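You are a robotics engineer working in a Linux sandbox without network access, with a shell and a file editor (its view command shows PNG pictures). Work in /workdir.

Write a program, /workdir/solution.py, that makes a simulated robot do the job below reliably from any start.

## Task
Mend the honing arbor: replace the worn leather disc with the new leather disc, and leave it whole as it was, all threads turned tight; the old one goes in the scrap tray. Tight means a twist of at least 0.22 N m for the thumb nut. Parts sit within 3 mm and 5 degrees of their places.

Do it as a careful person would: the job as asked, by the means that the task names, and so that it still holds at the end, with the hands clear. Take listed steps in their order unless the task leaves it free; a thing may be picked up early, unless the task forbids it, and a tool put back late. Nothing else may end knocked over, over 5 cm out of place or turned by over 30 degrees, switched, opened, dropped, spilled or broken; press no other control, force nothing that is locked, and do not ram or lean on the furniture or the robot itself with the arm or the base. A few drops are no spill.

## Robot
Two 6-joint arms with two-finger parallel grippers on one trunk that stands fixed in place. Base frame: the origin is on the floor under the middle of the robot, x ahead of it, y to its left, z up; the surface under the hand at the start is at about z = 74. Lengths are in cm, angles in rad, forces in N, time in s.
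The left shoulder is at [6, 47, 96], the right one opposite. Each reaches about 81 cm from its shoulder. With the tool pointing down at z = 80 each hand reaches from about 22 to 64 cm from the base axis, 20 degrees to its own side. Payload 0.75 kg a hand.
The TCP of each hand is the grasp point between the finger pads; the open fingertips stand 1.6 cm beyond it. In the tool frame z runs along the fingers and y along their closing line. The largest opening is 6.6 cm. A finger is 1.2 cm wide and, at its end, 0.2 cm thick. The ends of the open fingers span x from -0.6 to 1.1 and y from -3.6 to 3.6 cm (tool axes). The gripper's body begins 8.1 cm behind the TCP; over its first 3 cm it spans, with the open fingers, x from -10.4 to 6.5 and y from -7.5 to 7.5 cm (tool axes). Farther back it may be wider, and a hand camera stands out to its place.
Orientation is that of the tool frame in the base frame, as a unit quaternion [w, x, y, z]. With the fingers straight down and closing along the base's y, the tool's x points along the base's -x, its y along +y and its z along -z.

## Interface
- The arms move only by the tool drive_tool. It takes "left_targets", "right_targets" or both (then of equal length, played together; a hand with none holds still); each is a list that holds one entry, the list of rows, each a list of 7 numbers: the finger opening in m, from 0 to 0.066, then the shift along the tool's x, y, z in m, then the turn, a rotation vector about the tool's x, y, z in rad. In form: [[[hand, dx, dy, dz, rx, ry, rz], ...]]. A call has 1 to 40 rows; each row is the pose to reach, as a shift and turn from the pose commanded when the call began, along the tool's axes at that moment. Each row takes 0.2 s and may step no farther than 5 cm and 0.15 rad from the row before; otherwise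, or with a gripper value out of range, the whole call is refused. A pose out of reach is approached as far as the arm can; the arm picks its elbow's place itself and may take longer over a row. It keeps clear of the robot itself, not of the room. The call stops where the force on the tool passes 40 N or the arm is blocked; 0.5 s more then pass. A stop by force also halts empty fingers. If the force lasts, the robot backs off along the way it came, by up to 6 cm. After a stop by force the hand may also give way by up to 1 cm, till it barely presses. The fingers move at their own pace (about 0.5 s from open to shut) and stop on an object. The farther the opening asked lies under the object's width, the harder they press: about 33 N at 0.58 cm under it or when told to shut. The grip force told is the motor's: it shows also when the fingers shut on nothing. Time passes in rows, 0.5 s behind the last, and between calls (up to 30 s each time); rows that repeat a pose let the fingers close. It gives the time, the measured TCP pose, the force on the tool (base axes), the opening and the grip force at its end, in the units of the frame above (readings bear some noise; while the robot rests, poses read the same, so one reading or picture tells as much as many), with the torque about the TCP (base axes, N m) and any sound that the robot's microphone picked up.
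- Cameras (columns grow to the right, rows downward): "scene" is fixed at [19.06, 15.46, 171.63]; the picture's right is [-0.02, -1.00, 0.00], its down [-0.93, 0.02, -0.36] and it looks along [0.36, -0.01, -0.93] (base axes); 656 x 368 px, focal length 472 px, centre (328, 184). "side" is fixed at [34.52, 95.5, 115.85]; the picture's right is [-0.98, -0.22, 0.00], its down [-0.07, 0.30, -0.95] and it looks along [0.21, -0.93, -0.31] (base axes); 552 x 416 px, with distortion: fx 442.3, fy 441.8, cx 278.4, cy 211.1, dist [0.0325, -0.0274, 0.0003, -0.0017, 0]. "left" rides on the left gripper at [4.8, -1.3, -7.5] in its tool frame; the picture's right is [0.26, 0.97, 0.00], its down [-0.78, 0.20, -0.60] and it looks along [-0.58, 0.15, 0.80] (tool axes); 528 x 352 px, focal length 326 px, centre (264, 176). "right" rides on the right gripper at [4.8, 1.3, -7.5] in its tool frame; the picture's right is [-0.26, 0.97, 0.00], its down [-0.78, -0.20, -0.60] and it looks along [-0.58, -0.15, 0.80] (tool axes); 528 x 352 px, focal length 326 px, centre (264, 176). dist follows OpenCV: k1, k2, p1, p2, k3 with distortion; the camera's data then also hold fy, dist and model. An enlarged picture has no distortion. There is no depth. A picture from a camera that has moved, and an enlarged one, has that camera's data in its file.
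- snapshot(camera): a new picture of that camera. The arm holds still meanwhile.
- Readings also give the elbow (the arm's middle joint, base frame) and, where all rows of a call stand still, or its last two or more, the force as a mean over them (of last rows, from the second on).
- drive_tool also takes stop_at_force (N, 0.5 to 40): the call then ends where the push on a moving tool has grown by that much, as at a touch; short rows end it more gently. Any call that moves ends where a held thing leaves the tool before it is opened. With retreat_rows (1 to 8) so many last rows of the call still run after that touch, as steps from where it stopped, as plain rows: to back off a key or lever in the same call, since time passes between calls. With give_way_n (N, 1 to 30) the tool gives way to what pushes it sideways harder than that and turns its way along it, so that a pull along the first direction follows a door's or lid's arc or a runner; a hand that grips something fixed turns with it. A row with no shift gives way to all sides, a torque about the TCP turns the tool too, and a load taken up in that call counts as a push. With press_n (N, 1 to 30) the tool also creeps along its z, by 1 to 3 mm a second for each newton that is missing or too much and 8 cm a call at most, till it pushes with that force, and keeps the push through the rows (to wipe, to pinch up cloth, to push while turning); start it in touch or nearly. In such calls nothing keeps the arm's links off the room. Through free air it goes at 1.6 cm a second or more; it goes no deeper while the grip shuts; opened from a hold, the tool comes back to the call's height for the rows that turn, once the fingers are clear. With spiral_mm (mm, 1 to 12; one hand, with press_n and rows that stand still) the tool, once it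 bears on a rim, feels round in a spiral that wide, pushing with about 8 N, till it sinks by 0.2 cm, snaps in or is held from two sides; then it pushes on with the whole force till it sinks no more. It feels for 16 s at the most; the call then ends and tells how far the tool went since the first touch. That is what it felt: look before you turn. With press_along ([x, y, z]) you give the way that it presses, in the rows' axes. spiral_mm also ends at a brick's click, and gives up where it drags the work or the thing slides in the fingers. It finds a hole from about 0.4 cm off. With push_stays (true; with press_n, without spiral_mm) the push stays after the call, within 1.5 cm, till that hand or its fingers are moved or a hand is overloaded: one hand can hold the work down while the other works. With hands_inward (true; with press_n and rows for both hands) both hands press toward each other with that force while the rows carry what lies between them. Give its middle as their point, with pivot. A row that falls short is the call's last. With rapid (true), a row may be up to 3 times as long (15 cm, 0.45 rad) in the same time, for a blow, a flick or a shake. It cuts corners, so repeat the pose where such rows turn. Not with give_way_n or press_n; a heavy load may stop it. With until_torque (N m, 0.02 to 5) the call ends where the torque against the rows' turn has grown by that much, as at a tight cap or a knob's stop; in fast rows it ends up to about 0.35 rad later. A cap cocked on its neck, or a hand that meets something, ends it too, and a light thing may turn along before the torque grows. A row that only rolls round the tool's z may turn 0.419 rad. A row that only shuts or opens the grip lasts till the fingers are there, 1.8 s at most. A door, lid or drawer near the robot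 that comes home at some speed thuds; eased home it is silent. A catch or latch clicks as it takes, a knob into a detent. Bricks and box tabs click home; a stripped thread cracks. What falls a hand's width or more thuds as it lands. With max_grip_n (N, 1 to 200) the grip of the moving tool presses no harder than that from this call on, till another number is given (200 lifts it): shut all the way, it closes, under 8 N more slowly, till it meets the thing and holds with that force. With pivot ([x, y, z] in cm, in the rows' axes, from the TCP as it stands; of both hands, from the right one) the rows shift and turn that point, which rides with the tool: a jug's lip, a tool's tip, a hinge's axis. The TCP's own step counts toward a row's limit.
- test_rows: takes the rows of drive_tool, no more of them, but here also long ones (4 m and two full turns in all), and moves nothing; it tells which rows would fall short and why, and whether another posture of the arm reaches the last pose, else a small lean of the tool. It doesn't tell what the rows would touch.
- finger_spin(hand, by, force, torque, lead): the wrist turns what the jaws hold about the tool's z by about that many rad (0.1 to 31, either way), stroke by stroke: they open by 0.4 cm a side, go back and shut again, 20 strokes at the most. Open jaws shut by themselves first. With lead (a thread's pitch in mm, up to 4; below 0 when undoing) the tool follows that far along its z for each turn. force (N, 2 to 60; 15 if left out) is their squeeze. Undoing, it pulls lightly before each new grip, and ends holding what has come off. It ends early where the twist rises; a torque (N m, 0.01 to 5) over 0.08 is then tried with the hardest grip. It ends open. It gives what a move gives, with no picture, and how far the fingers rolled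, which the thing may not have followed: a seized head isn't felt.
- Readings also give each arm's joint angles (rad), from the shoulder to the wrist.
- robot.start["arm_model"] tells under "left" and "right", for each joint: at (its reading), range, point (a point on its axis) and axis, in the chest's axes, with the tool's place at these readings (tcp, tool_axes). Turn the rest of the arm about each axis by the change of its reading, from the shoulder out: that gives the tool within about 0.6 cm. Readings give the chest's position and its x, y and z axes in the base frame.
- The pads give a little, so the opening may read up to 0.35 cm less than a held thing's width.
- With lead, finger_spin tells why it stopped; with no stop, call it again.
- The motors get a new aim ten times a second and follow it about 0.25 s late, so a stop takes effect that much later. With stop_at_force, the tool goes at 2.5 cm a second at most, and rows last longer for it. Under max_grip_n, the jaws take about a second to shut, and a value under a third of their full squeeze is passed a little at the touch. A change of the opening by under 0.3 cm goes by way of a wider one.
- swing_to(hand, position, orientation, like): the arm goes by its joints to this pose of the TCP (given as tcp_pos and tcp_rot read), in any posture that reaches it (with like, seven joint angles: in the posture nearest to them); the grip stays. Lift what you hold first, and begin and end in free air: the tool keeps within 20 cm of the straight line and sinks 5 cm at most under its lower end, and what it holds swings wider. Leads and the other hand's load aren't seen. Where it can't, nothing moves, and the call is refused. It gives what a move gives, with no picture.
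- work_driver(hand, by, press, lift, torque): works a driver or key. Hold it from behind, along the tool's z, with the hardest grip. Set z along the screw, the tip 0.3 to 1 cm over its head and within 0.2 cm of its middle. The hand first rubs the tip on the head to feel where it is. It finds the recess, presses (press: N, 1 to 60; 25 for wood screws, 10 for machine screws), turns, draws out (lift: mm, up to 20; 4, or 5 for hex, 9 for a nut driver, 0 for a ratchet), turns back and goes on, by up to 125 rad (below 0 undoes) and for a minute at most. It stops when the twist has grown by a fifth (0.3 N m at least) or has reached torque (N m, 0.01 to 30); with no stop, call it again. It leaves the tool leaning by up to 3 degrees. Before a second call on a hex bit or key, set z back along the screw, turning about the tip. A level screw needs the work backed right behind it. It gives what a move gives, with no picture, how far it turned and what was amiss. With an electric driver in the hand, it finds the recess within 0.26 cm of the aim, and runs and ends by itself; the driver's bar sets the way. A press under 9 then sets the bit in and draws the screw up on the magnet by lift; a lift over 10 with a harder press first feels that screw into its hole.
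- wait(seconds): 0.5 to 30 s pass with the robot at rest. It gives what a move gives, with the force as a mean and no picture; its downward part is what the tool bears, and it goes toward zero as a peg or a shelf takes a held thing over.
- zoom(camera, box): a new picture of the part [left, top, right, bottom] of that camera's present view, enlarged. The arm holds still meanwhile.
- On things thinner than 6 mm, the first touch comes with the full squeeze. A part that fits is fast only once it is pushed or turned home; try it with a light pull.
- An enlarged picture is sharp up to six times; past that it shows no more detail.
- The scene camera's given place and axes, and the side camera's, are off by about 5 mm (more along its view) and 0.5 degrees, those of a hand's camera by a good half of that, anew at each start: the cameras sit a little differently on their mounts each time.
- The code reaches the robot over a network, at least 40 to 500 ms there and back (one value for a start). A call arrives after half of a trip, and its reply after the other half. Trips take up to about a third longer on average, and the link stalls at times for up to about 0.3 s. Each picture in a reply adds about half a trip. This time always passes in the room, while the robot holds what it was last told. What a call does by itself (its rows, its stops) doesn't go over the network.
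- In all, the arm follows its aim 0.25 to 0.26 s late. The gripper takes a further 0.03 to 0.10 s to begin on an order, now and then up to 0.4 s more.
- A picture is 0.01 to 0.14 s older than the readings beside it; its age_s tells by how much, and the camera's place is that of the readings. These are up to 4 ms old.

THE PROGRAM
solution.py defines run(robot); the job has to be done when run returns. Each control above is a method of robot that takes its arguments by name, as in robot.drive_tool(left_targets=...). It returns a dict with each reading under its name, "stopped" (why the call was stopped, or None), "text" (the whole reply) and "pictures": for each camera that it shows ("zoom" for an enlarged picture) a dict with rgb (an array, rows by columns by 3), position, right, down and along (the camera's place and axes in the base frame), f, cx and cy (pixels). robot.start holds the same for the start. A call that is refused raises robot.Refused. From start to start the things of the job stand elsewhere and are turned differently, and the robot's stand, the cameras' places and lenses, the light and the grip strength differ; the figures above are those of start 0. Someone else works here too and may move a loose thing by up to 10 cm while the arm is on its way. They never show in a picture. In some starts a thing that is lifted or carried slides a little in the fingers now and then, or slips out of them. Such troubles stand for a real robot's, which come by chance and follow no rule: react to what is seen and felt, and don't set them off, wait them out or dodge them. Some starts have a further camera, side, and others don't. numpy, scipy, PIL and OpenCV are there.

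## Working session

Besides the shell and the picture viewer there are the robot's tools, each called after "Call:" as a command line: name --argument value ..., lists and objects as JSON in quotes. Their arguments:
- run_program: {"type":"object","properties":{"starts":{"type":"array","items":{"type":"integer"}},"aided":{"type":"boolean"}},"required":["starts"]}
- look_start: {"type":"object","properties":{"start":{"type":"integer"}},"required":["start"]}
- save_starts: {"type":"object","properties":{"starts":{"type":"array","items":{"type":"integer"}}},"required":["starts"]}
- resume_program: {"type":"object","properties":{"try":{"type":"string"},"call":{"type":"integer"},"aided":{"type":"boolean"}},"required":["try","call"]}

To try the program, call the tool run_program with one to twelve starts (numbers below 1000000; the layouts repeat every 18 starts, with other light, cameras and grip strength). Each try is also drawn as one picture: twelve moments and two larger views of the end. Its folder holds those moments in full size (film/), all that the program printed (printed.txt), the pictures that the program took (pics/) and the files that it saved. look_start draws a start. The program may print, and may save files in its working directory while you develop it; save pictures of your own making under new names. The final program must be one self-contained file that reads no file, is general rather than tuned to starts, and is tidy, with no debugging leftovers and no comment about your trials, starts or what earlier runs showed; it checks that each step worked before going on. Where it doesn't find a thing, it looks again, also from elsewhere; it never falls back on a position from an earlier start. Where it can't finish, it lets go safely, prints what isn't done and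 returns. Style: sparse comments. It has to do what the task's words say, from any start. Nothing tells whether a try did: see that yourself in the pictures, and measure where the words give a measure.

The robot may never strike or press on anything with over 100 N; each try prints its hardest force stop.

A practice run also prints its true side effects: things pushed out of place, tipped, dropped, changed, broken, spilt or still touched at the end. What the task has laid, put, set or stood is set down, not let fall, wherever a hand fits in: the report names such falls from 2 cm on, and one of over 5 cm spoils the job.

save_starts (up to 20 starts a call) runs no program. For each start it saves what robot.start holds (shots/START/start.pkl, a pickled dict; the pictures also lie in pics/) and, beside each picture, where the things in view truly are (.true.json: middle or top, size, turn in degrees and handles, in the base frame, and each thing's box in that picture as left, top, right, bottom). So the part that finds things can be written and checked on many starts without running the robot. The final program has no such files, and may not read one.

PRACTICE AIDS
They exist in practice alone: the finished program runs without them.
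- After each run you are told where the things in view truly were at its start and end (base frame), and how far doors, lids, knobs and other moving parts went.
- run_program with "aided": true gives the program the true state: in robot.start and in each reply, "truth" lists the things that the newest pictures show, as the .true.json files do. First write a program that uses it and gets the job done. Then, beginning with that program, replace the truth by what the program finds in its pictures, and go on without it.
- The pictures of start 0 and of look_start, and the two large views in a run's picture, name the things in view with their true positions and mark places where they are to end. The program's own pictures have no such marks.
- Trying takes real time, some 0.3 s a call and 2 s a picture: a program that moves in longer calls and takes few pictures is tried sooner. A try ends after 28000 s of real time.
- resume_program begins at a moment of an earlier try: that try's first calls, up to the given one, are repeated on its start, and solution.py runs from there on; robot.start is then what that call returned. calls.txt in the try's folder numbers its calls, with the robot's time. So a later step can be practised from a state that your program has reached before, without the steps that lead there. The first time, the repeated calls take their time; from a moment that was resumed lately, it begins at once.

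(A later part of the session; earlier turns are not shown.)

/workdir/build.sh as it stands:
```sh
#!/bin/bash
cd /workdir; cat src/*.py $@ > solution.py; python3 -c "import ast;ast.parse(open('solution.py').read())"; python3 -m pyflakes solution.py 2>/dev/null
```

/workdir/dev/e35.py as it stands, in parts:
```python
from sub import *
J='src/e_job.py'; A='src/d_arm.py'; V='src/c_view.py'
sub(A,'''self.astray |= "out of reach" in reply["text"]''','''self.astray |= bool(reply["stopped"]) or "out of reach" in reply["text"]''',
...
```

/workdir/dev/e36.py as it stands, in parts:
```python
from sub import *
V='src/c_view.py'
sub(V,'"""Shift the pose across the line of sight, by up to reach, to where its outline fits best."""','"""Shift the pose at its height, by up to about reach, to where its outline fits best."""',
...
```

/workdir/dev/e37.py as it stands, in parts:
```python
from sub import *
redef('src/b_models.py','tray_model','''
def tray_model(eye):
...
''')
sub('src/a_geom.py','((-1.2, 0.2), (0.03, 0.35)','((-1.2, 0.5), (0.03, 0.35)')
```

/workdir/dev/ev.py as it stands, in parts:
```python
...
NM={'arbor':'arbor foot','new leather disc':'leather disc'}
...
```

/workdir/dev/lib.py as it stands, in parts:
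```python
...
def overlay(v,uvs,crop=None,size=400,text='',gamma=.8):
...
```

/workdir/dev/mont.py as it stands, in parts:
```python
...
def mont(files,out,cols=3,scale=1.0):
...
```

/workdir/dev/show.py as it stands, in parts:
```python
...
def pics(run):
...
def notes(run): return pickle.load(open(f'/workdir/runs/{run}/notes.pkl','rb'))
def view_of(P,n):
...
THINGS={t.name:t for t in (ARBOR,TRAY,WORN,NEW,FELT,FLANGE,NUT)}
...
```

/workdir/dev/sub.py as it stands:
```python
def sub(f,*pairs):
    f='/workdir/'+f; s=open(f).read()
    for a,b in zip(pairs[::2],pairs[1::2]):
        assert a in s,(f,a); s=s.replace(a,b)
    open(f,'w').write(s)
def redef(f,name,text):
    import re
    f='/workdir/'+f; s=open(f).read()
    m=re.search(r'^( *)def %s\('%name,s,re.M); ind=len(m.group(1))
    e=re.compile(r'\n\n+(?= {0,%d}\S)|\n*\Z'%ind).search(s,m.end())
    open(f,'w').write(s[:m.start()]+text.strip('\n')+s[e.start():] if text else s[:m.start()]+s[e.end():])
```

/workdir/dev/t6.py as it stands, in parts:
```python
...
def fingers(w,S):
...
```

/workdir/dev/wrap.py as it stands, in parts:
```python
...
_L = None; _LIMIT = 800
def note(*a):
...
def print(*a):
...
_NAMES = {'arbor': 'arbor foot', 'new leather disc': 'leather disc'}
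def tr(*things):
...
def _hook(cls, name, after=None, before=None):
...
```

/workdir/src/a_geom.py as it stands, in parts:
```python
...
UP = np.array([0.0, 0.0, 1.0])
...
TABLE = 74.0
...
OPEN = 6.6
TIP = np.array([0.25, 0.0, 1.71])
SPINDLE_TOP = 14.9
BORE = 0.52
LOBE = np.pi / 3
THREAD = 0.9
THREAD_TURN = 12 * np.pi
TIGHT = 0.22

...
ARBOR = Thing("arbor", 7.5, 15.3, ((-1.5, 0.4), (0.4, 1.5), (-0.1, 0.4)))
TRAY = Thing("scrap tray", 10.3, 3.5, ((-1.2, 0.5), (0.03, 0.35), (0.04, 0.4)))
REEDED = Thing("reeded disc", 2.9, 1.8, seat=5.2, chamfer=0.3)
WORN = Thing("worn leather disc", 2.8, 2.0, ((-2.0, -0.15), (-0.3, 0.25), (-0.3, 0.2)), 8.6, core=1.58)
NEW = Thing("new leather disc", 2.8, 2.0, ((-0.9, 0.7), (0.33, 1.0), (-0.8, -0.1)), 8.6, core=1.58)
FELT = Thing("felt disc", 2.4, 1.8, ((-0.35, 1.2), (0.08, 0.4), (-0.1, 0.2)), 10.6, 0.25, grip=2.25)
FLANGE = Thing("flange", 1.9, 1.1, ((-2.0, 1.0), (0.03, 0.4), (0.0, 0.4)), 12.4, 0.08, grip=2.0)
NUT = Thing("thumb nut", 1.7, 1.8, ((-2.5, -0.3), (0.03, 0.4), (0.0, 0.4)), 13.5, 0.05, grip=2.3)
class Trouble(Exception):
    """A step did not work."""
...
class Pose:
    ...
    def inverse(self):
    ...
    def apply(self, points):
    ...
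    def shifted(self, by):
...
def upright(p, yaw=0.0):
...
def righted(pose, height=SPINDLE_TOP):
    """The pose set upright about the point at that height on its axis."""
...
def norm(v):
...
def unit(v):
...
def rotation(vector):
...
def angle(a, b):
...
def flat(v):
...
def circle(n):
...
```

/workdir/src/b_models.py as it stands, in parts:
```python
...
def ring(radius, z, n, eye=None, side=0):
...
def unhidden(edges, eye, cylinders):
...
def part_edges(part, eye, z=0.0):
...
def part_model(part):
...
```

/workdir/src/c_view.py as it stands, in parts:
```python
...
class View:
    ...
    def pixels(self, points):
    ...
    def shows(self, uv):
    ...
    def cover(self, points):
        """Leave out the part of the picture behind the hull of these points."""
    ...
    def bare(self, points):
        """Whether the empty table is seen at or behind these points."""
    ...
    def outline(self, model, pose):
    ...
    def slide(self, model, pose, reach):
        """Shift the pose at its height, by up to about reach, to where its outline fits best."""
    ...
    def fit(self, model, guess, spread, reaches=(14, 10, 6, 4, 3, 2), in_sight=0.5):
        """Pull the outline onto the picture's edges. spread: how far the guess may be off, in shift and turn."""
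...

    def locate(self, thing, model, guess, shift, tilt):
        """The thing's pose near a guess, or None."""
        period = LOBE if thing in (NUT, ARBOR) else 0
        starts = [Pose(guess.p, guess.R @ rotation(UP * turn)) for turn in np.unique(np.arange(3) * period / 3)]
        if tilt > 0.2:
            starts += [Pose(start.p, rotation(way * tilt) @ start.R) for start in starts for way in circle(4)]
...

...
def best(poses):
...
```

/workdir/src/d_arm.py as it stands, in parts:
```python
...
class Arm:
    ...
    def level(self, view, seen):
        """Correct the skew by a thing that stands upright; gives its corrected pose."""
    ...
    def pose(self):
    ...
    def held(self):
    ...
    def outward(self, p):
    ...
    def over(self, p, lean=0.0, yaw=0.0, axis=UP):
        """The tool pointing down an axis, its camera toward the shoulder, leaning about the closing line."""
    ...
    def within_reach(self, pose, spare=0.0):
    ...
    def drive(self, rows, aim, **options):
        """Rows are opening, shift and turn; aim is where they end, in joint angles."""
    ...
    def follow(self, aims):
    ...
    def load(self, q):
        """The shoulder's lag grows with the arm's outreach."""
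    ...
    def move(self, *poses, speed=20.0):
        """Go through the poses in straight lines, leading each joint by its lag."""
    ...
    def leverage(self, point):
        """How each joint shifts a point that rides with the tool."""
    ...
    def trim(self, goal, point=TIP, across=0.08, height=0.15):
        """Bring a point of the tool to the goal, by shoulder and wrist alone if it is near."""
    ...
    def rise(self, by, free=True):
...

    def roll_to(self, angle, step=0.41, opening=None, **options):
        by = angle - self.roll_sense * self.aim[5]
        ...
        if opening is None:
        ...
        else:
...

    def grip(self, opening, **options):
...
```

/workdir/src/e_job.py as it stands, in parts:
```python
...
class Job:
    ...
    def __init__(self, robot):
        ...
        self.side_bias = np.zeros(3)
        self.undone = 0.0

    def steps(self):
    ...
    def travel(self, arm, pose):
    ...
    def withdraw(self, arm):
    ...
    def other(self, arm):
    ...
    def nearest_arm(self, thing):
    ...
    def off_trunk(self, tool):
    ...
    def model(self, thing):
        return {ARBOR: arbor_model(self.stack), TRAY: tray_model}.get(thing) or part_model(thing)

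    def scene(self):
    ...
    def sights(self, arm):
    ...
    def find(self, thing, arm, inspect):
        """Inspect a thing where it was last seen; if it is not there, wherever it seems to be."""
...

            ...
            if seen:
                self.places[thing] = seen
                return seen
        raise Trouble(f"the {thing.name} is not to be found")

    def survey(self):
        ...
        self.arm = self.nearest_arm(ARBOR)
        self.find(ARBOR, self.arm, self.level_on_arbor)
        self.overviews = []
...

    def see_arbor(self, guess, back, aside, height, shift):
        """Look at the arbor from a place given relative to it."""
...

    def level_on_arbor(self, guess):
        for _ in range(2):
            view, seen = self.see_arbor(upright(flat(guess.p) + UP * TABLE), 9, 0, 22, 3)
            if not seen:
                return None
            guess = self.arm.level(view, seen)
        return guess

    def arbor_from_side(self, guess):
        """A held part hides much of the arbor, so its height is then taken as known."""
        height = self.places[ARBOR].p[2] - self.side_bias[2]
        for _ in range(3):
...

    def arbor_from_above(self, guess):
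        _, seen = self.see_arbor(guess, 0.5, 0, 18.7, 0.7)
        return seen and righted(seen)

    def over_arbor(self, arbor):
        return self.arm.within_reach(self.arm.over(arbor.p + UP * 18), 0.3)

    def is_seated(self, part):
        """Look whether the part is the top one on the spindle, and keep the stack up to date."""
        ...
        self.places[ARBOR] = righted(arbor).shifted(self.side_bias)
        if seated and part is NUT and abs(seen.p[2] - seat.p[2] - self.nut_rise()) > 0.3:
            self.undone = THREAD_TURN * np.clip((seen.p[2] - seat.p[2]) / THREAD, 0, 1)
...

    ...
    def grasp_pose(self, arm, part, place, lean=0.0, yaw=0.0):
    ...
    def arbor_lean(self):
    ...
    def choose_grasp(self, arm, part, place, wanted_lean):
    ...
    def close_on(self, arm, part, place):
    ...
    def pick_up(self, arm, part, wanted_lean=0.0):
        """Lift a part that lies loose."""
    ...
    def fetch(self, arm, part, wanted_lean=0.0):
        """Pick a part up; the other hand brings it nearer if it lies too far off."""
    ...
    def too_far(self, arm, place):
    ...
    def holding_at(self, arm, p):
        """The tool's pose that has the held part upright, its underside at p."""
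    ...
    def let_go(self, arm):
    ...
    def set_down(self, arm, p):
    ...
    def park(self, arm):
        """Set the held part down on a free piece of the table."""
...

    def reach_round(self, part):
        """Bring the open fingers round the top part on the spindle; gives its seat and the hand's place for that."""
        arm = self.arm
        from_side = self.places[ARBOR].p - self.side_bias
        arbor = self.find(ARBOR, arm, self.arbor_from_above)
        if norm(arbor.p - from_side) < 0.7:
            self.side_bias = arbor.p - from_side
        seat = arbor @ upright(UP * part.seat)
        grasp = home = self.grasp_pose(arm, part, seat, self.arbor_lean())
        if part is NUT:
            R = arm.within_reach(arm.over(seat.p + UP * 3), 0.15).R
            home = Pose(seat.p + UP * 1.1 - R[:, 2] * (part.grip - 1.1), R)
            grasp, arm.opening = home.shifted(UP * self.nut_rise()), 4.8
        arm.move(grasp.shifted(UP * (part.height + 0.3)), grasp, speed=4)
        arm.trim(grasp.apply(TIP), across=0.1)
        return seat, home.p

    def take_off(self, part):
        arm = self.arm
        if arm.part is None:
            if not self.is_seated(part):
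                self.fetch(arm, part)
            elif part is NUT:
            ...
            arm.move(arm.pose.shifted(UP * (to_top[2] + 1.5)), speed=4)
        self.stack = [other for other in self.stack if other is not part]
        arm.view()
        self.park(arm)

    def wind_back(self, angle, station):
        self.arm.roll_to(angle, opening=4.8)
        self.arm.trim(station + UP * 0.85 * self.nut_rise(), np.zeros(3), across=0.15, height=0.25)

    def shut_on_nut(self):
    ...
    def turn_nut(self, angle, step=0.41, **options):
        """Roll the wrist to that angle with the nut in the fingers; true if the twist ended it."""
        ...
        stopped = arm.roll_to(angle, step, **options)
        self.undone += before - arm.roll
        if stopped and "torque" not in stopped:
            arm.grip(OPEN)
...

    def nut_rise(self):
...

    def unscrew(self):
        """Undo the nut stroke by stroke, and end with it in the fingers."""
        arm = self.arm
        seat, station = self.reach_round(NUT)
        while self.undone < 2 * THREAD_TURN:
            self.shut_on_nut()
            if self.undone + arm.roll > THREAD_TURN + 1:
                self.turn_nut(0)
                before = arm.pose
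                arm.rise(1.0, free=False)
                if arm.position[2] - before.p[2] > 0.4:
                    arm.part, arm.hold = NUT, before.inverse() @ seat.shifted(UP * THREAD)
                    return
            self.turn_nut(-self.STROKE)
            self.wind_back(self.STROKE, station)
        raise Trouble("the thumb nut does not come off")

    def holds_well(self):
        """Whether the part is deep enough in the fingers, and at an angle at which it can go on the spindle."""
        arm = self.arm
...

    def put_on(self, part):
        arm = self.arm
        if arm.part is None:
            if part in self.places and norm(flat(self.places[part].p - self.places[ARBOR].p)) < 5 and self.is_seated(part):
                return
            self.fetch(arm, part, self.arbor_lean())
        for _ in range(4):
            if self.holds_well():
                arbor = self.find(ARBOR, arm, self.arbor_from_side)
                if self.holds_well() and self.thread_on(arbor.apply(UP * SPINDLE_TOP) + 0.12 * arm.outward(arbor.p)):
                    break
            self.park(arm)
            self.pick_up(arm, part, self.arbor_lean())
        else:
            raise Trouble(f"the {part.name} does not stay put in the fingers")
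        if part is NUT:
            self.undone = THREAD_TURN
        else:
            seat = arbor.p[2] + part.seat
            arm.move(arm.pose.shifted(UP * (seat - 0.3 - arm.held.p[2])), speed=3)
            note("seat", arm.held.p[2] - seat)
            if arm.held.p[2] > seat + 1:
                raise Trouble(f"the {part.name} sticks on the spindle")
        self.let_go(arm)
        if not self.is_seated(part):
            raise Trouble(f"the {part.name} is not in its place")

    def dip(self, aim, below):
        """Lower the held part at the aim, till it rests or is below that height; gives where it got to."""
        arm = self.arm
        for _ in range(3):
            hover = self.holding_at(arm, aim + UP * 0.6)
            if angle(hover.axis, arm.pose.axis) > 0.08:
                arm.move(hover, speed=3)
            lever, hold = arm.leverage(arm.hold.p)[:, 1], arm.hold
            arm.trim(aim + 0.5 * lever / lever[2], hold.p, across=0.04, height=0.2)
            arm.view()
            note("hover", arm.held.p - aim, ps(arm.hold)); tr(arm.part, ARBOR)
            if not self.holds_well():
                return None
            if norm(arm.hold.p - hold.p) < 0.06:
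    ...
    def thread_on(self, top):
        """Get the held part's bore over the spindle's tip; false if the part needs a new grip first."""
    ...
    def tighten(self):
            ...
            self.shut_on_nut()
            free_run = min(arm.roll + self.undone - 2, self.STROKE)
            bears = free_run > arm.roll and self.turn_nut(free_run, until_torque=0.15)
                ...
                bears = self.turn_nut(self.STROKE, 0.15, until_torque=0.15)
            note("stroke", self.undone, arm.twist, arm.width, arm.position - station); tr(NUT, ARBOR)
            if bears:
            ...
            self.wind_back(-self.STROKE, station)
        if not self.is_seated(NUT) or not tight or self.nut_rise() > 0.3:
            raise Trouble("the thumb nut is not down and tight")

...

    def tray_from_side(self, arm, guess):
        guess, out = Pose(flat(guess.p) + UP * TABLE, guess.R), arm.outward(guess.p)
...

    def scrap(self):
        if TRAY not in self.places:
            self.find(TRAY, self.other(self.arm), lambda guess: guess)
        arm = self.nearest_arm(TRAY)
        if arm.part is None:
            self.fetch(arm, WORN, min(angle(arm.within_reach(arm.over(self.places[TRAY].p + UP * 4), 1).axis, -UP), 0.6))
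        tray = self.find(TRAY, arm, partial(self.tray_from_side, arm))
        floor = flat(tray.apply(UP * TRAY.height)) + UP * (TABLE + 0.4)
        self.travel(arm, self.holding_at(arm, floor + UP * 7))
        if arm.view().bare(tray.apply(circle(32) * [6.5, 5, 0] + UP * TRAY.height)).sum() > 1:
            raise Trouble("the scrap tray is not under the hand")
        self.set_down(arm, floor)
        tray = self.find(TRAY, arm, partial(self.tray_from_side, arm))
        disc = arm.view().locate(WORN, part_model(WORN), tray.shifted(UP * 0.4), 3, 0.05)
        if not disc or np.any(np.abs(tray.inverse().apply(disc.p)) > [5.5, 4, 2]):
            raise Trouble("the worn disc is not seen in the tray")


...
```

```bash
cd /workdir && cp -r src dev/src_014 && cat > dev/e40.py <<'E'
from sub import *
sub('src/a_geom.py','THREAD = 0.9\nTHREAD_TURN = 12 * np.pi\n','THREAD = 0.9\nLEAD = 0.15 / (2 * np.pi)\n','SPINDLE_TOP = 14.9\n','SPINDLE_TOP = 14.9\nSPINDLE_STEP = 13.3\n')
redef('src/b_models.py','arbor_model','''
def arbor_model(stack, rise):
    """rise: how far the top part stands above its seat."""
    def model(eye):
        edges = [ring(ARBOR.radius - 0.05, 1.4, 140, eye, -1), ring(ARBOR.radius, 0.15, 140, eye, 1)]
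        solids = [(REEDED.radius, REEDED.seat, REEDED.seat + REEDED.height), (0.5, 0, SPINDLE_TOP)]
        for part in stack:
            z = part.seat + rise * (part is stack[-1])
            edges += part_edges(part, eye, z)
            solids.append((part.radius, z, z + part.height - part.chamfer))
        if not stack:
            edges += part_edges(REEDED, eye, REEDED.seat)[1:] + [ring(1.2, WORN.seat - 0.05, 40, eye, -1)]
        if solids[-1][2] <= SPINDLE_TOP:
            edges.append(ring(0.39, SPINDLE_TOP, 24))
        return unhidden(edges, eye, solids)
    return model
''')
f='src/e_job.py'
sub(f,'        self.undone = 0.0\n','        self.rise = 0.0\n','arbor_model(self.stack)','arbor_model(self.stack, self.rise)')
redef(f,'see_arbor','''
    def arbor_view(self, guess, back, aside, height):
        """A picture of the arbor from a place given relative to it."""
        arm = self.arm
        out = arm.outward(guess.p)
        p = guess.p - back * out + aside * arm.side * np.cross(out, UP) + height * UP
        self.travel(arm, Pose(p, self.over_arbor(guess).R))
        return arm.view()
''')
redef(f,'level_on_arbor','''
    def level_on_arbor(self, guess):
        for tilt in (0.08, 0.02):
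            guess = upright(flat(guess.p) + UP * TABLE)
            view = self.arbor_view(guess, 9, 0, 22)
            seen = view.locate(ARBOR, self.model(ARBOR), guess, 3, tilt)
            if not seen:
                return None
            guess = self.arm.level(view, seen)
        return guess
''')
redef(f,'arbor_from_side','''
    def arbor_from_side(self, guess, states=()):
        """Of several states of the stack, adopt the one that fits best. A held part hides too much to tell the height."""
        states = states or [(self.stack, self.rise)]
        height, shift = self.places[ARBOR].p[2] - self.side_bias[2], [1.5, 1.5, 0.01 if self.arm.part else 1.5]
        for _ in range(3):
            guess = Pose(flat(guess.p) + UP * height, guess.R)
            view = self.arbor_view(guess, -0.3, 8, 19.5)
            fits = [view.locate(ARBOR, arbor_model(*state), guess, shift, 0.02) for state in states]
            i = np.argmax([fit.score if fit else 0 for fit in fits])
            if not fits[i]:
                return None
            moved, guess = norm(flat(fits[i].p - guess.p)), righted(fits[i])
            if moved < 1 and guess.score > 0.65:
                self.stack, self.rise = states[i]
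                return guess.shifted(self.side_bias)
''')
redef(f,'arbor_from_above','''
    def arbor_from_above(self, guess):
        seen = self.arbor_view(guess, 0.5, 0, 18.7).locate(ARBOR, self.model(ARBOR), guess, 0.7, 0.02)
        return seen and righted(seen)
''')
redef(f,'is_seated','''
    def is_on_spindle(self, part):
        """Look whether the part is the top one on the spindle, and how far above its seat."""
        below = [other for other in self.stack if other.seat < part.seat]
        if part is NUT:
            rises = [self.rise] + [rise for rise in np.linspace(0, THREAD, 4) if abs(rise - self.rise) > 0.25]
        else:
            rises = [0.0, SPINDLE_STEP - part.seat]
        if self.arm.opening < OPEN:
            self.arm.grip(OPEN)
        states = [(below + [part], rise) for rise in rises] + [(below, 0.0)]
        self.find(ARBOR, self.arm, partial(self.arbor_from_side, states=states))
        return part in self.stack
''')
redef(f,'reach_round','''
    def reach_round(self, part):
        """Bring the open fingers round the top part on the spindle; gives its pose, and the hand's place at its seat."""
        arm = self.arm
        from_side = self.places[ARBOR].p - self.side_bias
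        arbor = self.find(ARBOR, arm, self.arbor_from_above)
        if norm(arbor.p - from_side) < 0.7:
            self.side_bias = arbor.p - from_side
        seat = arbor @ upright(UP * part.seat)
        home = self.grasp_pose(arm, part, seat, self.arbor_lean())
        if part is NUT:
            R = arm.within_reach(arm.over(seat.p + UP * 3), 0.15).R
            home, arm.opening = Pose(seat.p + UP * 1.1 - R[:, 2] * (part.grip - 1.1), R), 4.8
        grasp = home.shifted(UP * self.rise)
        arm.move(grasp.shifted(UP * (part.height + 0.3)), grasp, speed=4)
        arm.trim(grasp.apply(TIP), across=0.1)
        return seat.shifted(UP * self.rise), home.p
''')
sub(f,'''            if not self.is_seated(part):
                self.fetch(arm, part)''','''            if not self.is_on_spindle(part):
                self.fetch(arm, part)''',
'        self.stack = [other for other in self.stack if other is not part]\n','        self.stack, self.rise = [other for other in self.stack if other is not part], 0.0\n',
'0.85 * self.nut_rise()','0.85 * self.rise',
'        self.undone += before - arm.roll\n','        self.rise = np.clip(self.rise + LEAD * (before - arm.roll), 0, THREAD)\n',
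'arm.roll + self.undone - 2','arm.roll + self.rise / LEAD - 2','note("stroke", self.undone,','note("stroke", self.rise / LEAD,',
'if not self.is_seated(NUT) or not tight or self.nut_rise() > 0.3:','if not self.is_on_spindle(NUT) or not tight or self.rise > 0.25:')
redef(f,'nut_rise','')
redef(f,'unscrew','''
    def unscrew(self):
        """Undo the nut stroke by stroke, and end with it in the fingers."""
        arm = self.arm
        place, station = self.reach_round(NUT)
        loose = place.shifted(UP * (THREAD - self.rise))
        for _ in range(14):
            self.shut_on_nut()
            if self.rise + LEAD * (arm.roll - 1) > THREAD:
                self.turn_nut(0)
                before = arm.pose
                arm.rise(1.0, free=False)
                if arm.position[2] - before.p[2] > 0.4:
                    arm.part, arm.hold = NUT, before.inverse() @ loose
                    return
            self.turn_nut(-self.STROKE)
            self.wind_back(self.STROKE, station)
        raise Trouble("the thumb nut does not come off")
''')
redef(f,'put_on','''
    def put_on(self, part):
        arm, place = self.arm, self.places.get(part)
        if arm.part or not place or norm(flat(place.p - self.places[ARBOR].p)) > 5 or not self.is_on_spindle(part):
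            self.bring_to_spindle(part)
        elif part is NUT or not self.rise:
            return
        else:
            self.close_on(arm, part, self.reach_round(part)[0])
        if part is NUT:
            self.rise = THREAD
        else:
            self.slide_down(self.places[ARBOR].p[2] + part.seat)
        self.let_go(arm)
        if not self.is_on_spindle(part) or (part is not NUT and self.rise):
            raise Trouble(f"the {part.name} is not in its place")

    def bring_to_spindle(self, part):
        arm = self.arm
        if arm.part is None:
            self.fetch(arm, part, self.arbor_lean())
        for _ in range(4):
            if self.holds_well():
                arbor = self.find(ARBOR, arm, self.arbor_from_side)
                if self.holds_well() and self.thread_on(arbor.apply(UP * SPINDLE_TOP) + 0.12 * arm.outward(arbor.p)):
                    return
            self.park(arm)
            self.pick_up(arm, part, self.arbor_lean())
        raise Trouble(f"the {part.name} does not stay put in the fingers")

    def slide_down(self, seat):
        """Lower the held part to that height; it may catch on the step under the thread."""
        arm, step = self.arm, self.places[ARBOR].p[2] + SPINDLE_STEP
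        arm.move(arm.pose.shifted(UP * (step - 1.2 - arm.held.p[2])), speed=3)
        for turn in range(8):
            note("step", turn, arm.held.p[2] - step)
            if arm.held.p[2] < step - 0.6:
                break
            arm.wiggle(0.6 * rotation(UP * 1.2 * turn)[:, 0])
        if arm.held.p[2] > seat + 0.3 and arm.held.p[2] < step - 0.6:
            arm.move(arm.pose.shifted(UP * (seat - 0.3 - arm.held.p[2])), speed=3)
        note("seat", arm.held.p[2] - seat)
''')
sub('src/d_arm.py','    def roll_to(','''    def wiggle(self, shift):
        step = np.zeros(6)
        step[3:5] = np.linalg.solve(self.leverage(TIP)[:2, 3:5], shift[:2])
        self.follow([self.aim + step * np.sin(phase) for phase in np.linspace(0, 2 * np.pi, 13)[1:]])

    def roll_to(''')
E
cd dev && python3 e40.py && cat > t30.py <<'E'
# state hypotheses on all recorded is_seated views
from ev import *
from multiprocessing import Pool
def one(run):
    P,log=pics(run); N=notes(run); out=[]; done=set()
    for a,b in zip(N,N[1:]):
        if a['thing']=='arbor' and a['kind']=='locate' and a['guess'] and np.all(np.array(a['guess'][2])==1.5) and a['n'] not in done and a['stack']:
            done.add(a['n']); v=view_of(P,a); st=[THINGS[s] for s in a['stack']]; part=st[-1]
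            t=[t for t in log[a['n']-1][2].get('truth',[]) if t['name']==NM.get(part.name,part.name) and 'centre' in t]
            tz=t[0]['centre'][2]-74-part.seat-part.height/2 if t else -9
            rises=np.linspace(0,.9,4) if part is NUT else [0,SPINDLE_STEP-part.seat]
            states=[(st,r) for r in rises]+[(st[:-1],0)]; t0=time.process_time()
            sc=np.array([(f.score if f else 0) for f in (v.locate(ARBOR,arbor_model(*s),Pose(*a['guess'][:2]),1.5,.02) for s in states)])
            k=len(rises) if tz<-1 else np.argmin(np.abs(np.array(rises)-tz))
            out.append((sc[k]-np.delete(sc,k).max(),run,a['n'],part.name[:5],round(tz,1),sc,round(time.process_time()-t0,1)))
    return out
runs=[r.split('/')[-1] for r in sorted(glob.glob('/workdir/runs/01[34]*'))]
R=sorted(sum(Pool(4).map(one,runs),[]),key=lambda r:r[0]); print(len(R))
for r in R[:14]: print(round(r[0],2),*r[1:])
print('min best',sorted(round(r[5].max(),2) for r in R)[:8])
E
nproc; OMP_NUM_THREADS=1 python3 t30.py
```

```text
2
190
-0.28 014_start5 246 thumb 0.9 [0.   0.   0.82 0.54 0.69] 0.2
-0.19 014_start5 251 thumb 0.9 [0.78 0.   0.64 0.59 0.68] 0.2
-0.03 014_start9 82 flang -0.0 [0.68 0.57 0.71] 0.1
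0.0 013_start1 197 thumb 0.9 [0.67 0.73 0.95 0.95 0.67] 0.2
0.0 013_start11 215 flang -0.0 [0.85 0.84 0.74] 0.1
0.01 013_start11 224 flang -0.0 [0.87 0.86 0.  ] 0.1
0.02 014_start4 234 thumb 0.9 [0.7  0.72 0.86 0.87 0.66] 0.2
0.02 014_start13 216 flang -0.0 [0.85 0.83 0.69] 0.1
0.04 014_start14 214 thumb 0.9 [0.75 0.68 0.81 0.85 0.62] 0.2
0.04 014_start9 80 flang -0.0 [0.65 0.   0.61] 0.1
0.05 014_start3 190 thumb 0.9 [0.64 0.76 0.91 0.95 0.68] 0.2
0.05 013_start10 229 thumb 0.9 [0.66 0.72 0.87 0.92 0.67] 0.2
0.05 014_start5 248 flang -0.0 [0.65 0.53 0.6 ] 0.1
0.05 014_start12 212 thumb 0.9 [0.74 0.71 0.91 0.96 0.73] 0.2
min best [np.float32(0.65), np.float64(0.65), np.float32(0.71), np.float64(0.78), np.float32(0.82), np.float32(0.82), np.float64(0.82), np.float32(0.84)]
```

```bash
cd /workdir/dev && python3 - <<'E'
s=open('t30.py').read()
s=s.replace("out=[]; done=set()","out=[]; done=set(); Z=[a['p'][2] for a in N if a['thing']=='arbor' and a['kind']=='locate' and np.all(np.array(a['guess'][2])==1.5) and a['score']>.8]; print(run,np.array(Z)-Z[0])")
s=s.replace("Pose(*a['guess'][:2]),1.5,.02","Pose(flat(a['guess'][0])+UP*Z[0],a['guess'][1]),[1.5,1.5,.01],.02")
open('t30.py','w').write(s)
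E
OMP_NUM_THREADS=1 python3 t30.py | sed 's/0\./\./g; s/  */ /g'
```

```text
013_start8 [ . -.01 .08 .01 .21 -. .22 .05 .03 . -.02 .09]
013_start9 [ . -.03 .06 .06 .28]
014_start17 [ . .02 .07 .06 .05 -.01 .03 .06 .01]
014_start3 [. .04 .1 .07 .04 .14 .07 .06]
013_start1 [ . -.01 .08 -.05 .15 .05 -.04 .09 .12 .06 .02 .07]
013_start10 [. .15 .17 .09 .35 .1 .04 .17 .18 .16 .08 .16]
014_start12 [ . -.03 .04 .04 .02 .11 .04 .04]
014_start13 [ . .07 .14 .09 .12 .19 .03 -.05]
013_start2 [ . -.05 .02 -.04 .18 . -.06 .05 .03 -. -.01 .04]
013_start7 [ . -.03 .05 -. -.32 -.08 -.03 .12 .2 .01 -.25 .06]
014_start14 [. .07 .1 .04 .06 .12 .05]
014_start15 [. .02 .02 .01 .05 .11]
014_start4 [. .03 .15 .1 .1 .14 .1 .05]
014_start5 [ . .02 .01 -.04 .03 .07 .02]
013_start11 [ . -.04 .03 -. .04 -.02 -.02 .04 .03 -.14 -.05 .01]
013_start16 [ . -.03 .04 .04 -.01 .07 -.03 .08 .02 -. . .08]
014_start6 [ . -.07 .03 .02 -.01 .04 .02 -.01]
014_start9 [ . .04 -.06 .04 .11 .14 .06 .13 .09 .06]
190
-.14 014_start5 251 thumb .9 [.68 .55 .74 .6 .71] .2
-.05 014_start9 82 flang -.0 [.67 .58 .71] .1
-.04 014_start5 248 flang -.0 [.69 .64 .72] .1
.01 014_start5 246 thumb .9 [.75 .67 .91 .92 .69] .2
.02 014_start9 80 flang -.0 [.66 . .64] .1
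.06 014_start13 103 worn -.0 [.84 .53 .78] .1
.06 013_start2 18 thumb .0 [.9 .81 .76 .78 .83] .2
.06 014_start5 213 flang .8 [.72 .83 .77] .1
.07 014_start12 18 thumb .0 [.92 .8 .7 .76 .85] .2
.07 014_start14 185 flang .8 [.53 .85 .78] .1
.09 014_start5 60 flang -.0 [.89 .62 .81] .1
.09 014_start15 129 worn -.0 [.93 .58 .84] .1
.09 014_start13 18 thumb .0 [.91 .68 .66 .79 .82] .2
.09 014_start12 68 flang -.0 [.9 .7 .81] .1
min best [np.float64(.66), np.float32(.71), np.float32(.72), np.float32(.74), np.float32(.83), np.float32(.84), np.float32(.84), np.float32(.84)]
```

```bash
cd /workdir/dev && python3 - <<'E'
s=open('t30.py').read()
s=s.replace("; print(run,np.array(Z)-Z[0])","")
s=s.replace("sc=np.array([(f.score if f else 0) for f in (v.locate(ARBOR,arbor_model(*s),Pose(flat(a['guess'][0])+UP*Z[0],a['guess'][1]),[1.5,1.5,.01],.02) for s in states)])",
"fs=[v.locate(ARBOR,arbor_model(*s),Pose(flat(a['guess'][0])+UP*Z[0],a['guess'][1]),[1.5,1.5,.01],.02) for s in states]; sc=np.array([round((f.score-.6)*v.shows(v.outline(arbor_model(*s),f)[1]).sum()) if f else -99 for f,s in zip(fs,states)])")
s=s.replace("R[:14]","[r for r in R if not(r[3]=='thumb' and r[4]>.5 and r[5][2:4].max()-np.delete(r[5],[2,3]).max()>20)][:16]")
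open('t30.py','w').write(s)
E
OMP_NUM_THREADS=1 python3 t30.py | sed 's/0\./\./g; s/  */ /g'
```

```text
190
-20 014_start5 251 thumb .9 [14 -8 20 0 18] .2
-3 014_start9 82 flang -.0 [13 -4 16] .1
0 014_start5 248 flang -.0 [16 7 16] .1
6 014_start9 80 flang -.0 [ 11 -99 5] .1
11 013_start2 18 thumb .0 [54 39 31 31 43] .3
13 014_start12 18 thumb .0 [58 37 19 28 45] .3
17 014_start5 213 flang .8 [20 39 22] .2
18 013_start10 18 thumb .0 [62 19 16 30 44] .3
18 014_start13 18 thumb .0 [56 15 10 31 38] .3
19 014_start13 103 worn -.0 [41 -8 22] .1
19 014_start15 227 flang .8 [29 48 21] .1
20 013_start8 18 thumb .0 [64 25 20 30 44] .3
20 014_start12 253 thumb .0 [63 37 24 30 43] .3
20 014_start17 291 thumb .0 [62 18 11 24 42] .3
21 014_start3 235 thumb .0 [54 30 20 27 33] .2
21 014_start5 290 thumb .0 [57 30 28 29 36] .2
min best [np.int64(11), np.int64(16), np.int64(16), np.int64(20), np.int64(31), np.int64(37), np.int64(38), np.int64(39)]
```

```bash
cd /workdir/dev && cat > e41.py <<'E'
from sub import *
f='src/e_job.py'
redef(f,'arbor_from_side','''
    def arbor_from_side(self, guess, states=(), height_play=0.01):
        """Of several states of the stack, the one that fits best is adopted."""
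        states = states or [(self.stack, self.rise)]
        models, height = [arbor_model(*state) for state in states], self.places[ARBOR].p[2] - self.side_bias[2]
        for _ in range(3):
            guess = Pose(flat(guess.p) + UP * height, guess.R)
            view = self.arbor_view(guess, -0.3, 8, 19.5)
            fits = [view.locate(ARBOR, model, guess, [1.5, 1.5, height_play], 0.02) for model in models]
            i = np.argmax([view.evidence(model, fit) for model, fit in zip(models, fits)])
            if not fits[i]:
                return None
            moved, guess = norm(flat(fits[i].p - guess.p)), righted(fits[i])
            if moved < 1 and guess.score > 0.68:
                self.stack, self.rise = states[i]
                return guess.shifted(self.side_bias)
''')
sub(f,'''                self.places[thing] = seen

    def arbor_view''','''                self.places[thing] = seen
        self.find(ARBOR, self.arm, partial(self.arbor_from_side, height_play=1.5))

    def arbor_view''')
sub('src/c_view.py','    def locate(','''    def evidence(self, model, fit):
        """Compares the fits of different models: the more of an outline is found, the more it counts."""
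        return (fit.score - 0.6) * self.shows(self.outline(model, fit)[1]).sum() if fit else -np.inf

    def locate(''')
E
python3 e41.py; cat > t31.py <<'E'
# tray from the view over it, disc in hand
from ev import *
ims=[]
for run in [r.split('/')[-1] for r in sorted(glob.glob('/workdir/runs/01[34]*'))]:
    P,log=pics(run); N=notes(run)
    for a,b in zip(N,N[1:]):
        if a['thing']=='scrap tray' and a['kind']=='locate' and a['ok'] and b['n']>a['n'] and 'worn' in b['thing']:
            v=view_of(P,b); h=Pose(b['p'],b['R']); v.cover(h.apply(np.vstack([circle(24)*2.8+UP*z for z in (0,2)])))
            t=[t for t in log[a['n']-1][2]['truth'] if t['name']=='scrap tray' and 'centre' in t][0]; w=[t for t in log[b['n']-1][2]['truth'] if 'worn' in t['name']][0]
            true=np.array(t['centre'])-w['centre']+h.apply(UP)
            g=righted(Pose(a['p'],a['R']),3.5); s=v.locate(TRAY,tray_model,g,[2,2,.15],.015)
            s2=v.fit(tray_model,v.slide(tray_model,g,3),[2,2,.15,.015,.015,.2],in_sight=.3)
            print(run,(g.p-true)[:2],round(a['score'],2),s and ((s.p-true)[:2],round(float(s.score),2)),(s2.p-true)[:2],round(s2.score,2),[int(v.bare(g.apply(circle(32)*k+UP*3.5)).sum()) for k in ([6.5,5,0],[5,3.5,0])],int(v.shows(v.pixels(g.apply(circle(32)*[5,3.5,0]+UP*3.5))).sum()))
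            ims.append(overlay(v,[v.outline(tray_model,p)[1] for p in (g,s2)],text=run)); break
mont(ims[:12],'m.png',4,.7)
E
python3 t31.py
```

```text
013_start1 [-0.32 -1.11] 0.86 None [-2.13 -0.41] 0.0 [0, 0] 9
013_start10 [-0.49 -0.76] 0.82 None [ 0.3  -0.01] 0.0 [0, 0] 9
013_start11 [-0.22  1.05] 1.0 None [-1.83 -0.38] 0.0 [0, 0] 0
013_start16 [0.46 0.69] 0.82 None [0.45 0.01] 0.0 [0, 0] 9
013_start2 [ 0.29 -0.28] 0.9 None [-0.11 -2.07] 0.0 [0, 0] 4
013_start7 [-0.63 -2.79] 0.93 None [1.44 0.25] 0.0 [1, 0] 7
013_start8 [-2.7   1.23] 0.68 (array([-2.79,  1.32]), 0.62) [-2.79  1.32] 0.72 [0, 0] 9
014_start12 [-2.15 -0.93] 0.7 (array([0.01, 0.04]), 0.78) [0.01 0.04] 0.91 [0, 0] 10
014_start13 [-0.55  0.17] 0.81 None [-1.79  0.01] 0.0 [0, 0] 10
014_start14 [-1.02 -1.21] 0.8 (array([ 0.03, -0.12]), 0.74) [ 0.03 -0.12] 1.0 [0, 0] 7
014_start17 [-0.29  1.7 ] 0.78 None [ 0.14 -0.07] 0.0 [2, 0] 14
014_start3 [-0.16  0.65] 0.69 None [-0.6 -0.3] 0.0 [0, 0] 10
014_start4 [-0.65 -0.01] 0.82 None [-0.5  -0.14] 0.0 [0, 0] 9
014_start5 [-0.77 -0.03] 0.62 None [-0.35  0.09] 0.0 [0, 0] 10
014_start6 [-0.26  1.71] 0.86 None [-1.55  0.28] 0.0 [1, 0] 12
014_start9 [-0.68  0.13] 0.72 None [-1.12 -0.27] 0.0 [0, 0] 11
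```

View /workdir/dev/m.png

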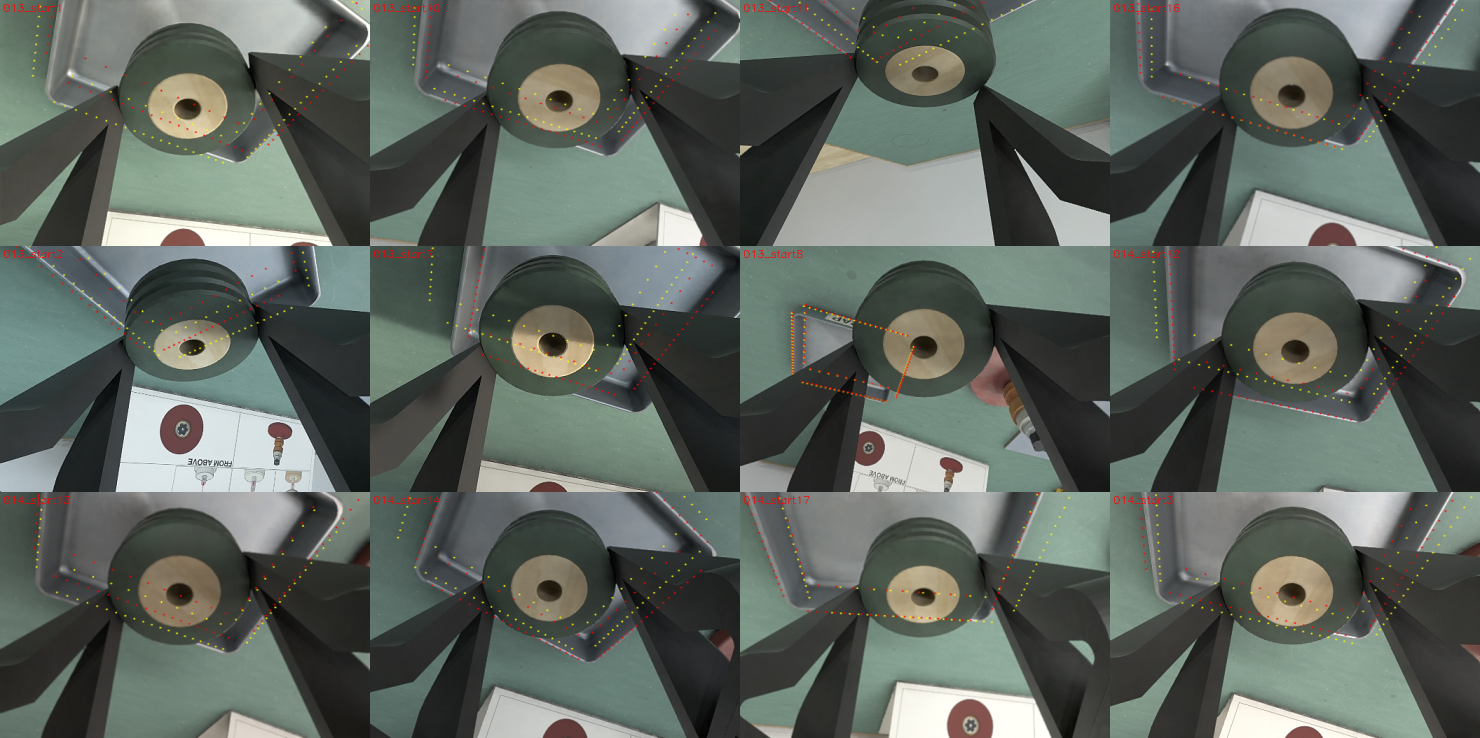

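```bash
cd /workdir/dev && cat > t32.py <<'E'
from ev import *
for run in ('014_start17','013_start2'):
    P,log=pics(run); N=notes(run)
    for a,b in zip(N,N[1:]):
        if a['thing']=='scrap tray' and a['kind']=='locate' and a['ok'] and b['n']>a['n'] and 'worn' in b['thing']:
            v=view_of(P,b); h=Pose(b['p'],b['R']); v.cover(h.apply(np.vstack([circle(24)*2.8+UP*z for z in (0,2)])))
            g=righted(Pose(a['p'],a['R']),3.5); cam=v.camera
            arm=Arm(type('R',(),dict(start=pickle.load(open(f'/workdir/runs/{run}/log.pkl','rb'))[0])),'right'); tool=cam@arm.given_mount.inverse()
            print(run,np.degrees(angle(tool.axis,-UP)),tool.p-g.p)
            for H in (9,11,13,15,17,20):
                row=[]
                for dx in (-4,-2,0,2,4):
                    v.camera=Pose(g.p,tool.R)@upright([dx,0,-H])@arm.given_mount
                    row.append(v.shows(v.outline(tray_model,g)[1]).mean())
                print(H,np.array(row))
            break
E
python3 t32.py
```

```text
014_start17 6.081640269308281 [-0.59 -0.21 10.15]
9 [0.25 0.25 0.3  0.42 0.57]
11 [0.26 0.27 0.29 0.33 0.57]
13 [0.25 0.29 0.3  0.3  0.47]
15 [0.25 0.28 0.28 0.32 0.38]
17 [0.23 0.27 0.29 0.32 0.34]
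20 [0.23 0.28 0.3  0.33 0.27]
013_start2 18.54640232213604 [-0.07 -0.39 11.1 ]
9 [0.22 0.21 0.44 0.49 0.56]
11 [0.2  0.24 0.24 0.46 0.53]
13 [0.2  0.22 0.2  0.26 0.48]
15 [0.19 0.19 0.19 0.25 0.31]
17 [0.16 0.19 0.21 0.23 0.27]
20 [0.14 0.17 0.19 0.22 0.26]
```

```bash
cd /workdir/dev && sed -i 's/(9,11,13,15,17,20)/(8,9,10,11,12,14)/; s/(-4,-2,0,2,4)/(2,3,4,5,6,7,8,10,12)/' t32.py && python3 t32.py
```

```text
014_start17 6.081640269308281 [-0.59 -0.21 10.15]
8 [0.41 0.5  0.56 0.49 0.36 0.33 0.31 0.4  0.58]
9 [0.42 0.5  0.57 0.49 0.42 0.34 0.31 0.39 0.57]
10 [0.37 0.49 0.57 0.49 0.48 0.34 0.32 0.41 0.55]
11 [0.33 0.43 0.57 0.49 0.44 0.35 0.33 0.41 0.55]
12 [0.31 0.35 0.52 0.51 0.44 0.39 0.33 0.42 0.51]
14 [0.31 0.3  0.4  0.46 0.41 0.37 0.26 0.43 0.47]
013_start2 18.54640232213604 [-0.07 -0.39 11.1 ]
8 [0.53 0.6  0.59 0.57 0.47 0.47 0.51 0.64 0.93]
9 [0.49 0.56 0.56 0.56 0.48 0.48 0.51 0.59 0.95]
10 [0.5  0.51 0.55 0.55 0.47 0.49 0.51 0.57 0.95]
11 [0.46 0.53 0.53 0.53 0.53 0.48 0.51 0.55 0.86]
12 [0.34 0.46 0.53 0.49 0.52 0.47 0.49 0.55 0.84]
14 [0.25 0.29 0.44 0.41 0.38 0.45 0.46 0.51 0.78]
```

```bash
cd /workdir/dev && cat > e42.py <<'E'
from sub import *
f='src/e_job.py'
redef(f,'tray_from_side','''
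    def over_tray(self, arm, tray):
        return arm.within_reach(arm.over(tray.p + UP * 4), 1)

    def tray_from_above(self, arm, guess):
        for _ in range(3):
            guess = Pose(flat(guess.p) + UP * TABLE, guess.R)
            pose = self.over_tray(arm, guess) @ upright([4, 0, -6.5])
            self.travel(arm, Pose(flat(pose.p) + UP * (TABLE + 10.5), pose.R))
            seen = arm.view().locate(TRAY, tray_model, guess, [3, 3, 0.15], 0.015)
            if not seen:
                return None
            moved, guess = norm(seen.p - guess.p), righted(seen, TRAY.height)
            if moved < 1 and guess.score > 0.65:
                return guess
''')
redef(f,'scrap','''
    def scrap(self):
        if TRAY not in self.places:
            self.find(TRAY, self.other(self.arm), lambda guess: guess)
        arm = self.nearest_arm(TRAY)
        if arm.part is None:
            self.fetch(arm, WORN, min(angle(self.over_tray(arm, self.places[TRAY]).axis, -UP), 0.6))
        tray = self.find(TRAY, arm, partial(self.tray_from_above, arm))
        floor = flat(tray.p) + UP * (TABLE + 0.4)
        arm.move(self.holding_at(arm, floor + UP * 6))
        self.set_down(arm, floor)
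        tray = self.find(TRAY, arm, partial(self.tray_from_above, arm))
        disc = arm.view().locate(WORN, part_model(WORN), tray.shifted(UP * 0.4), 3, 0.05)
        if not disc or np.any(np.abs(tray.inverse().apply(disc.p)) > [5.5, 4, 2]):
            raise Trouble("the worn disc is not seen in the tray")
''')
E
python3 e42.py; cat > x1.py <<'E'

_LIMIT = 1000
def _wig(job, part, n):
    arm = job.arm; rng = job.rng
    assert job.is_on_spindle(part)
    job.close_on(arm, part, job.reach_round(part)[0]); a = job.places[ARBOR]
    for k in range(n):
        off = rotation(UP * rng.uniform(0, 7))[:, 0] * rng.uniform(0.1, 0.3)
        arm.move(arm.pose.shifted(a.p + UP * (SPINDLE_STEP + 0.6) + off - arm.held.p), speed=4)
        note('WIG', part.name, off, arm.held.p - a.p - UP * SPINDLE_STEP)
        job.slide_down(a.p[2] + part.seat)
def _drop(job, arm, goal):
    rng = job.rng; part = arm.part; p0 = arm.position
    p = p0 + (flat(goal) + UP * job.CRUISE - p0) * rng.uniform(0.35, 0.9)
    R = rotation(flat(rng.normal(size=3)) * rng.choice([0.05, 0.25])) @ arm.over(p).R
    a = Pose(p - unit(p - p0) * 5, R); arm.move(a)
    s = R.T @ unit(p - p0) * 3 * rng.uniform(0.3, 1.3)
    arm.drive([[0 if i < 1 else OPEN, *(s * min(i + 1, 3)), 0, 0, 0] for i in range(6)], arm.aim); arm.astray = True
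    arm.opening, arm.part = OPEN, None; job.places[part] = upright(flat(p) + UP * TABLE); note('DROP', part.name, p)
    job.robot.wait(seconds=3); arm.view(); job.scene(); note('landed'); tr(part)
def _steps(job):
    job.rng = np.random.default_rng(int(abs(job.robot.start['left_wrist_force'][0] * 1000 + job.robot.start['left_tcp_pos'][0] * 100)))
    arm = job.arm
    Job.park = lambda j, arm: _drop(j, arm, np.array([33, j.rng.uniform(15, 35) * (arm.part is not WORN), 0]))
    def new():
        job.fetch(arm, NEW); arm.move(arm.pose.shifted(UP * (job.CRUISE - arm.position[2]))); _drop(job, arm, job.places[ARBOR].p + [-5, 6, 0])
    def looks():
        for a in job.arms:
            for v in job.sights(a): pass
            job.withdraw(a)
        for part in (NUT, FLANGE, FELT, WORN, NEW):
            t = _L.truth[_NAMES.get(part.name, part.name)]; g = upright(np.array(t['centre']) - UP * 0.9); note('LOOK', part.name); tr(part)
            if g.p[2] < 73: continue
            a = job.other(arm) if job.too_far(arm, g) else arm
            job.withdraw(job.other(a))
            for up in (9, 5):
                job.travel(a, job.off_trunk(job.grasp_pose(a, part, g, *job.choose_grasp(a, part, g, 0)) @ upright([2.5, 0, -up])))
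                a.view().locate(part, part_model(part), g, 2, 0.25)
    return [('', job.survey, ()), ('', job.take_off, (NUT,)), ('', _wig, (job, FLANGE, 8)), ('', job.take_off, (FLANGE,)), ('', _wig, (job, FELT, 4)),
            ('', job.take_off, (FELT,)), ('', job.take_off, (WORN,)), ('', new, ()), ('', looks, ())]
Job.steps = _steps
_hook(Arm, 'view', lambda s, v: _L.notes.append(dict(kind='view', n=v.n, thing='', ok=False, score=0, uv=[], cam=(v.camera.p, v.camera.R), clear=np.packbits(v.clear), arm=s.name, stack=[t.name for t in _L.job.stack])))
E
cd .. && ./build.sh dev/wrap.py dev/x1.py
```

```text
(no output)
```

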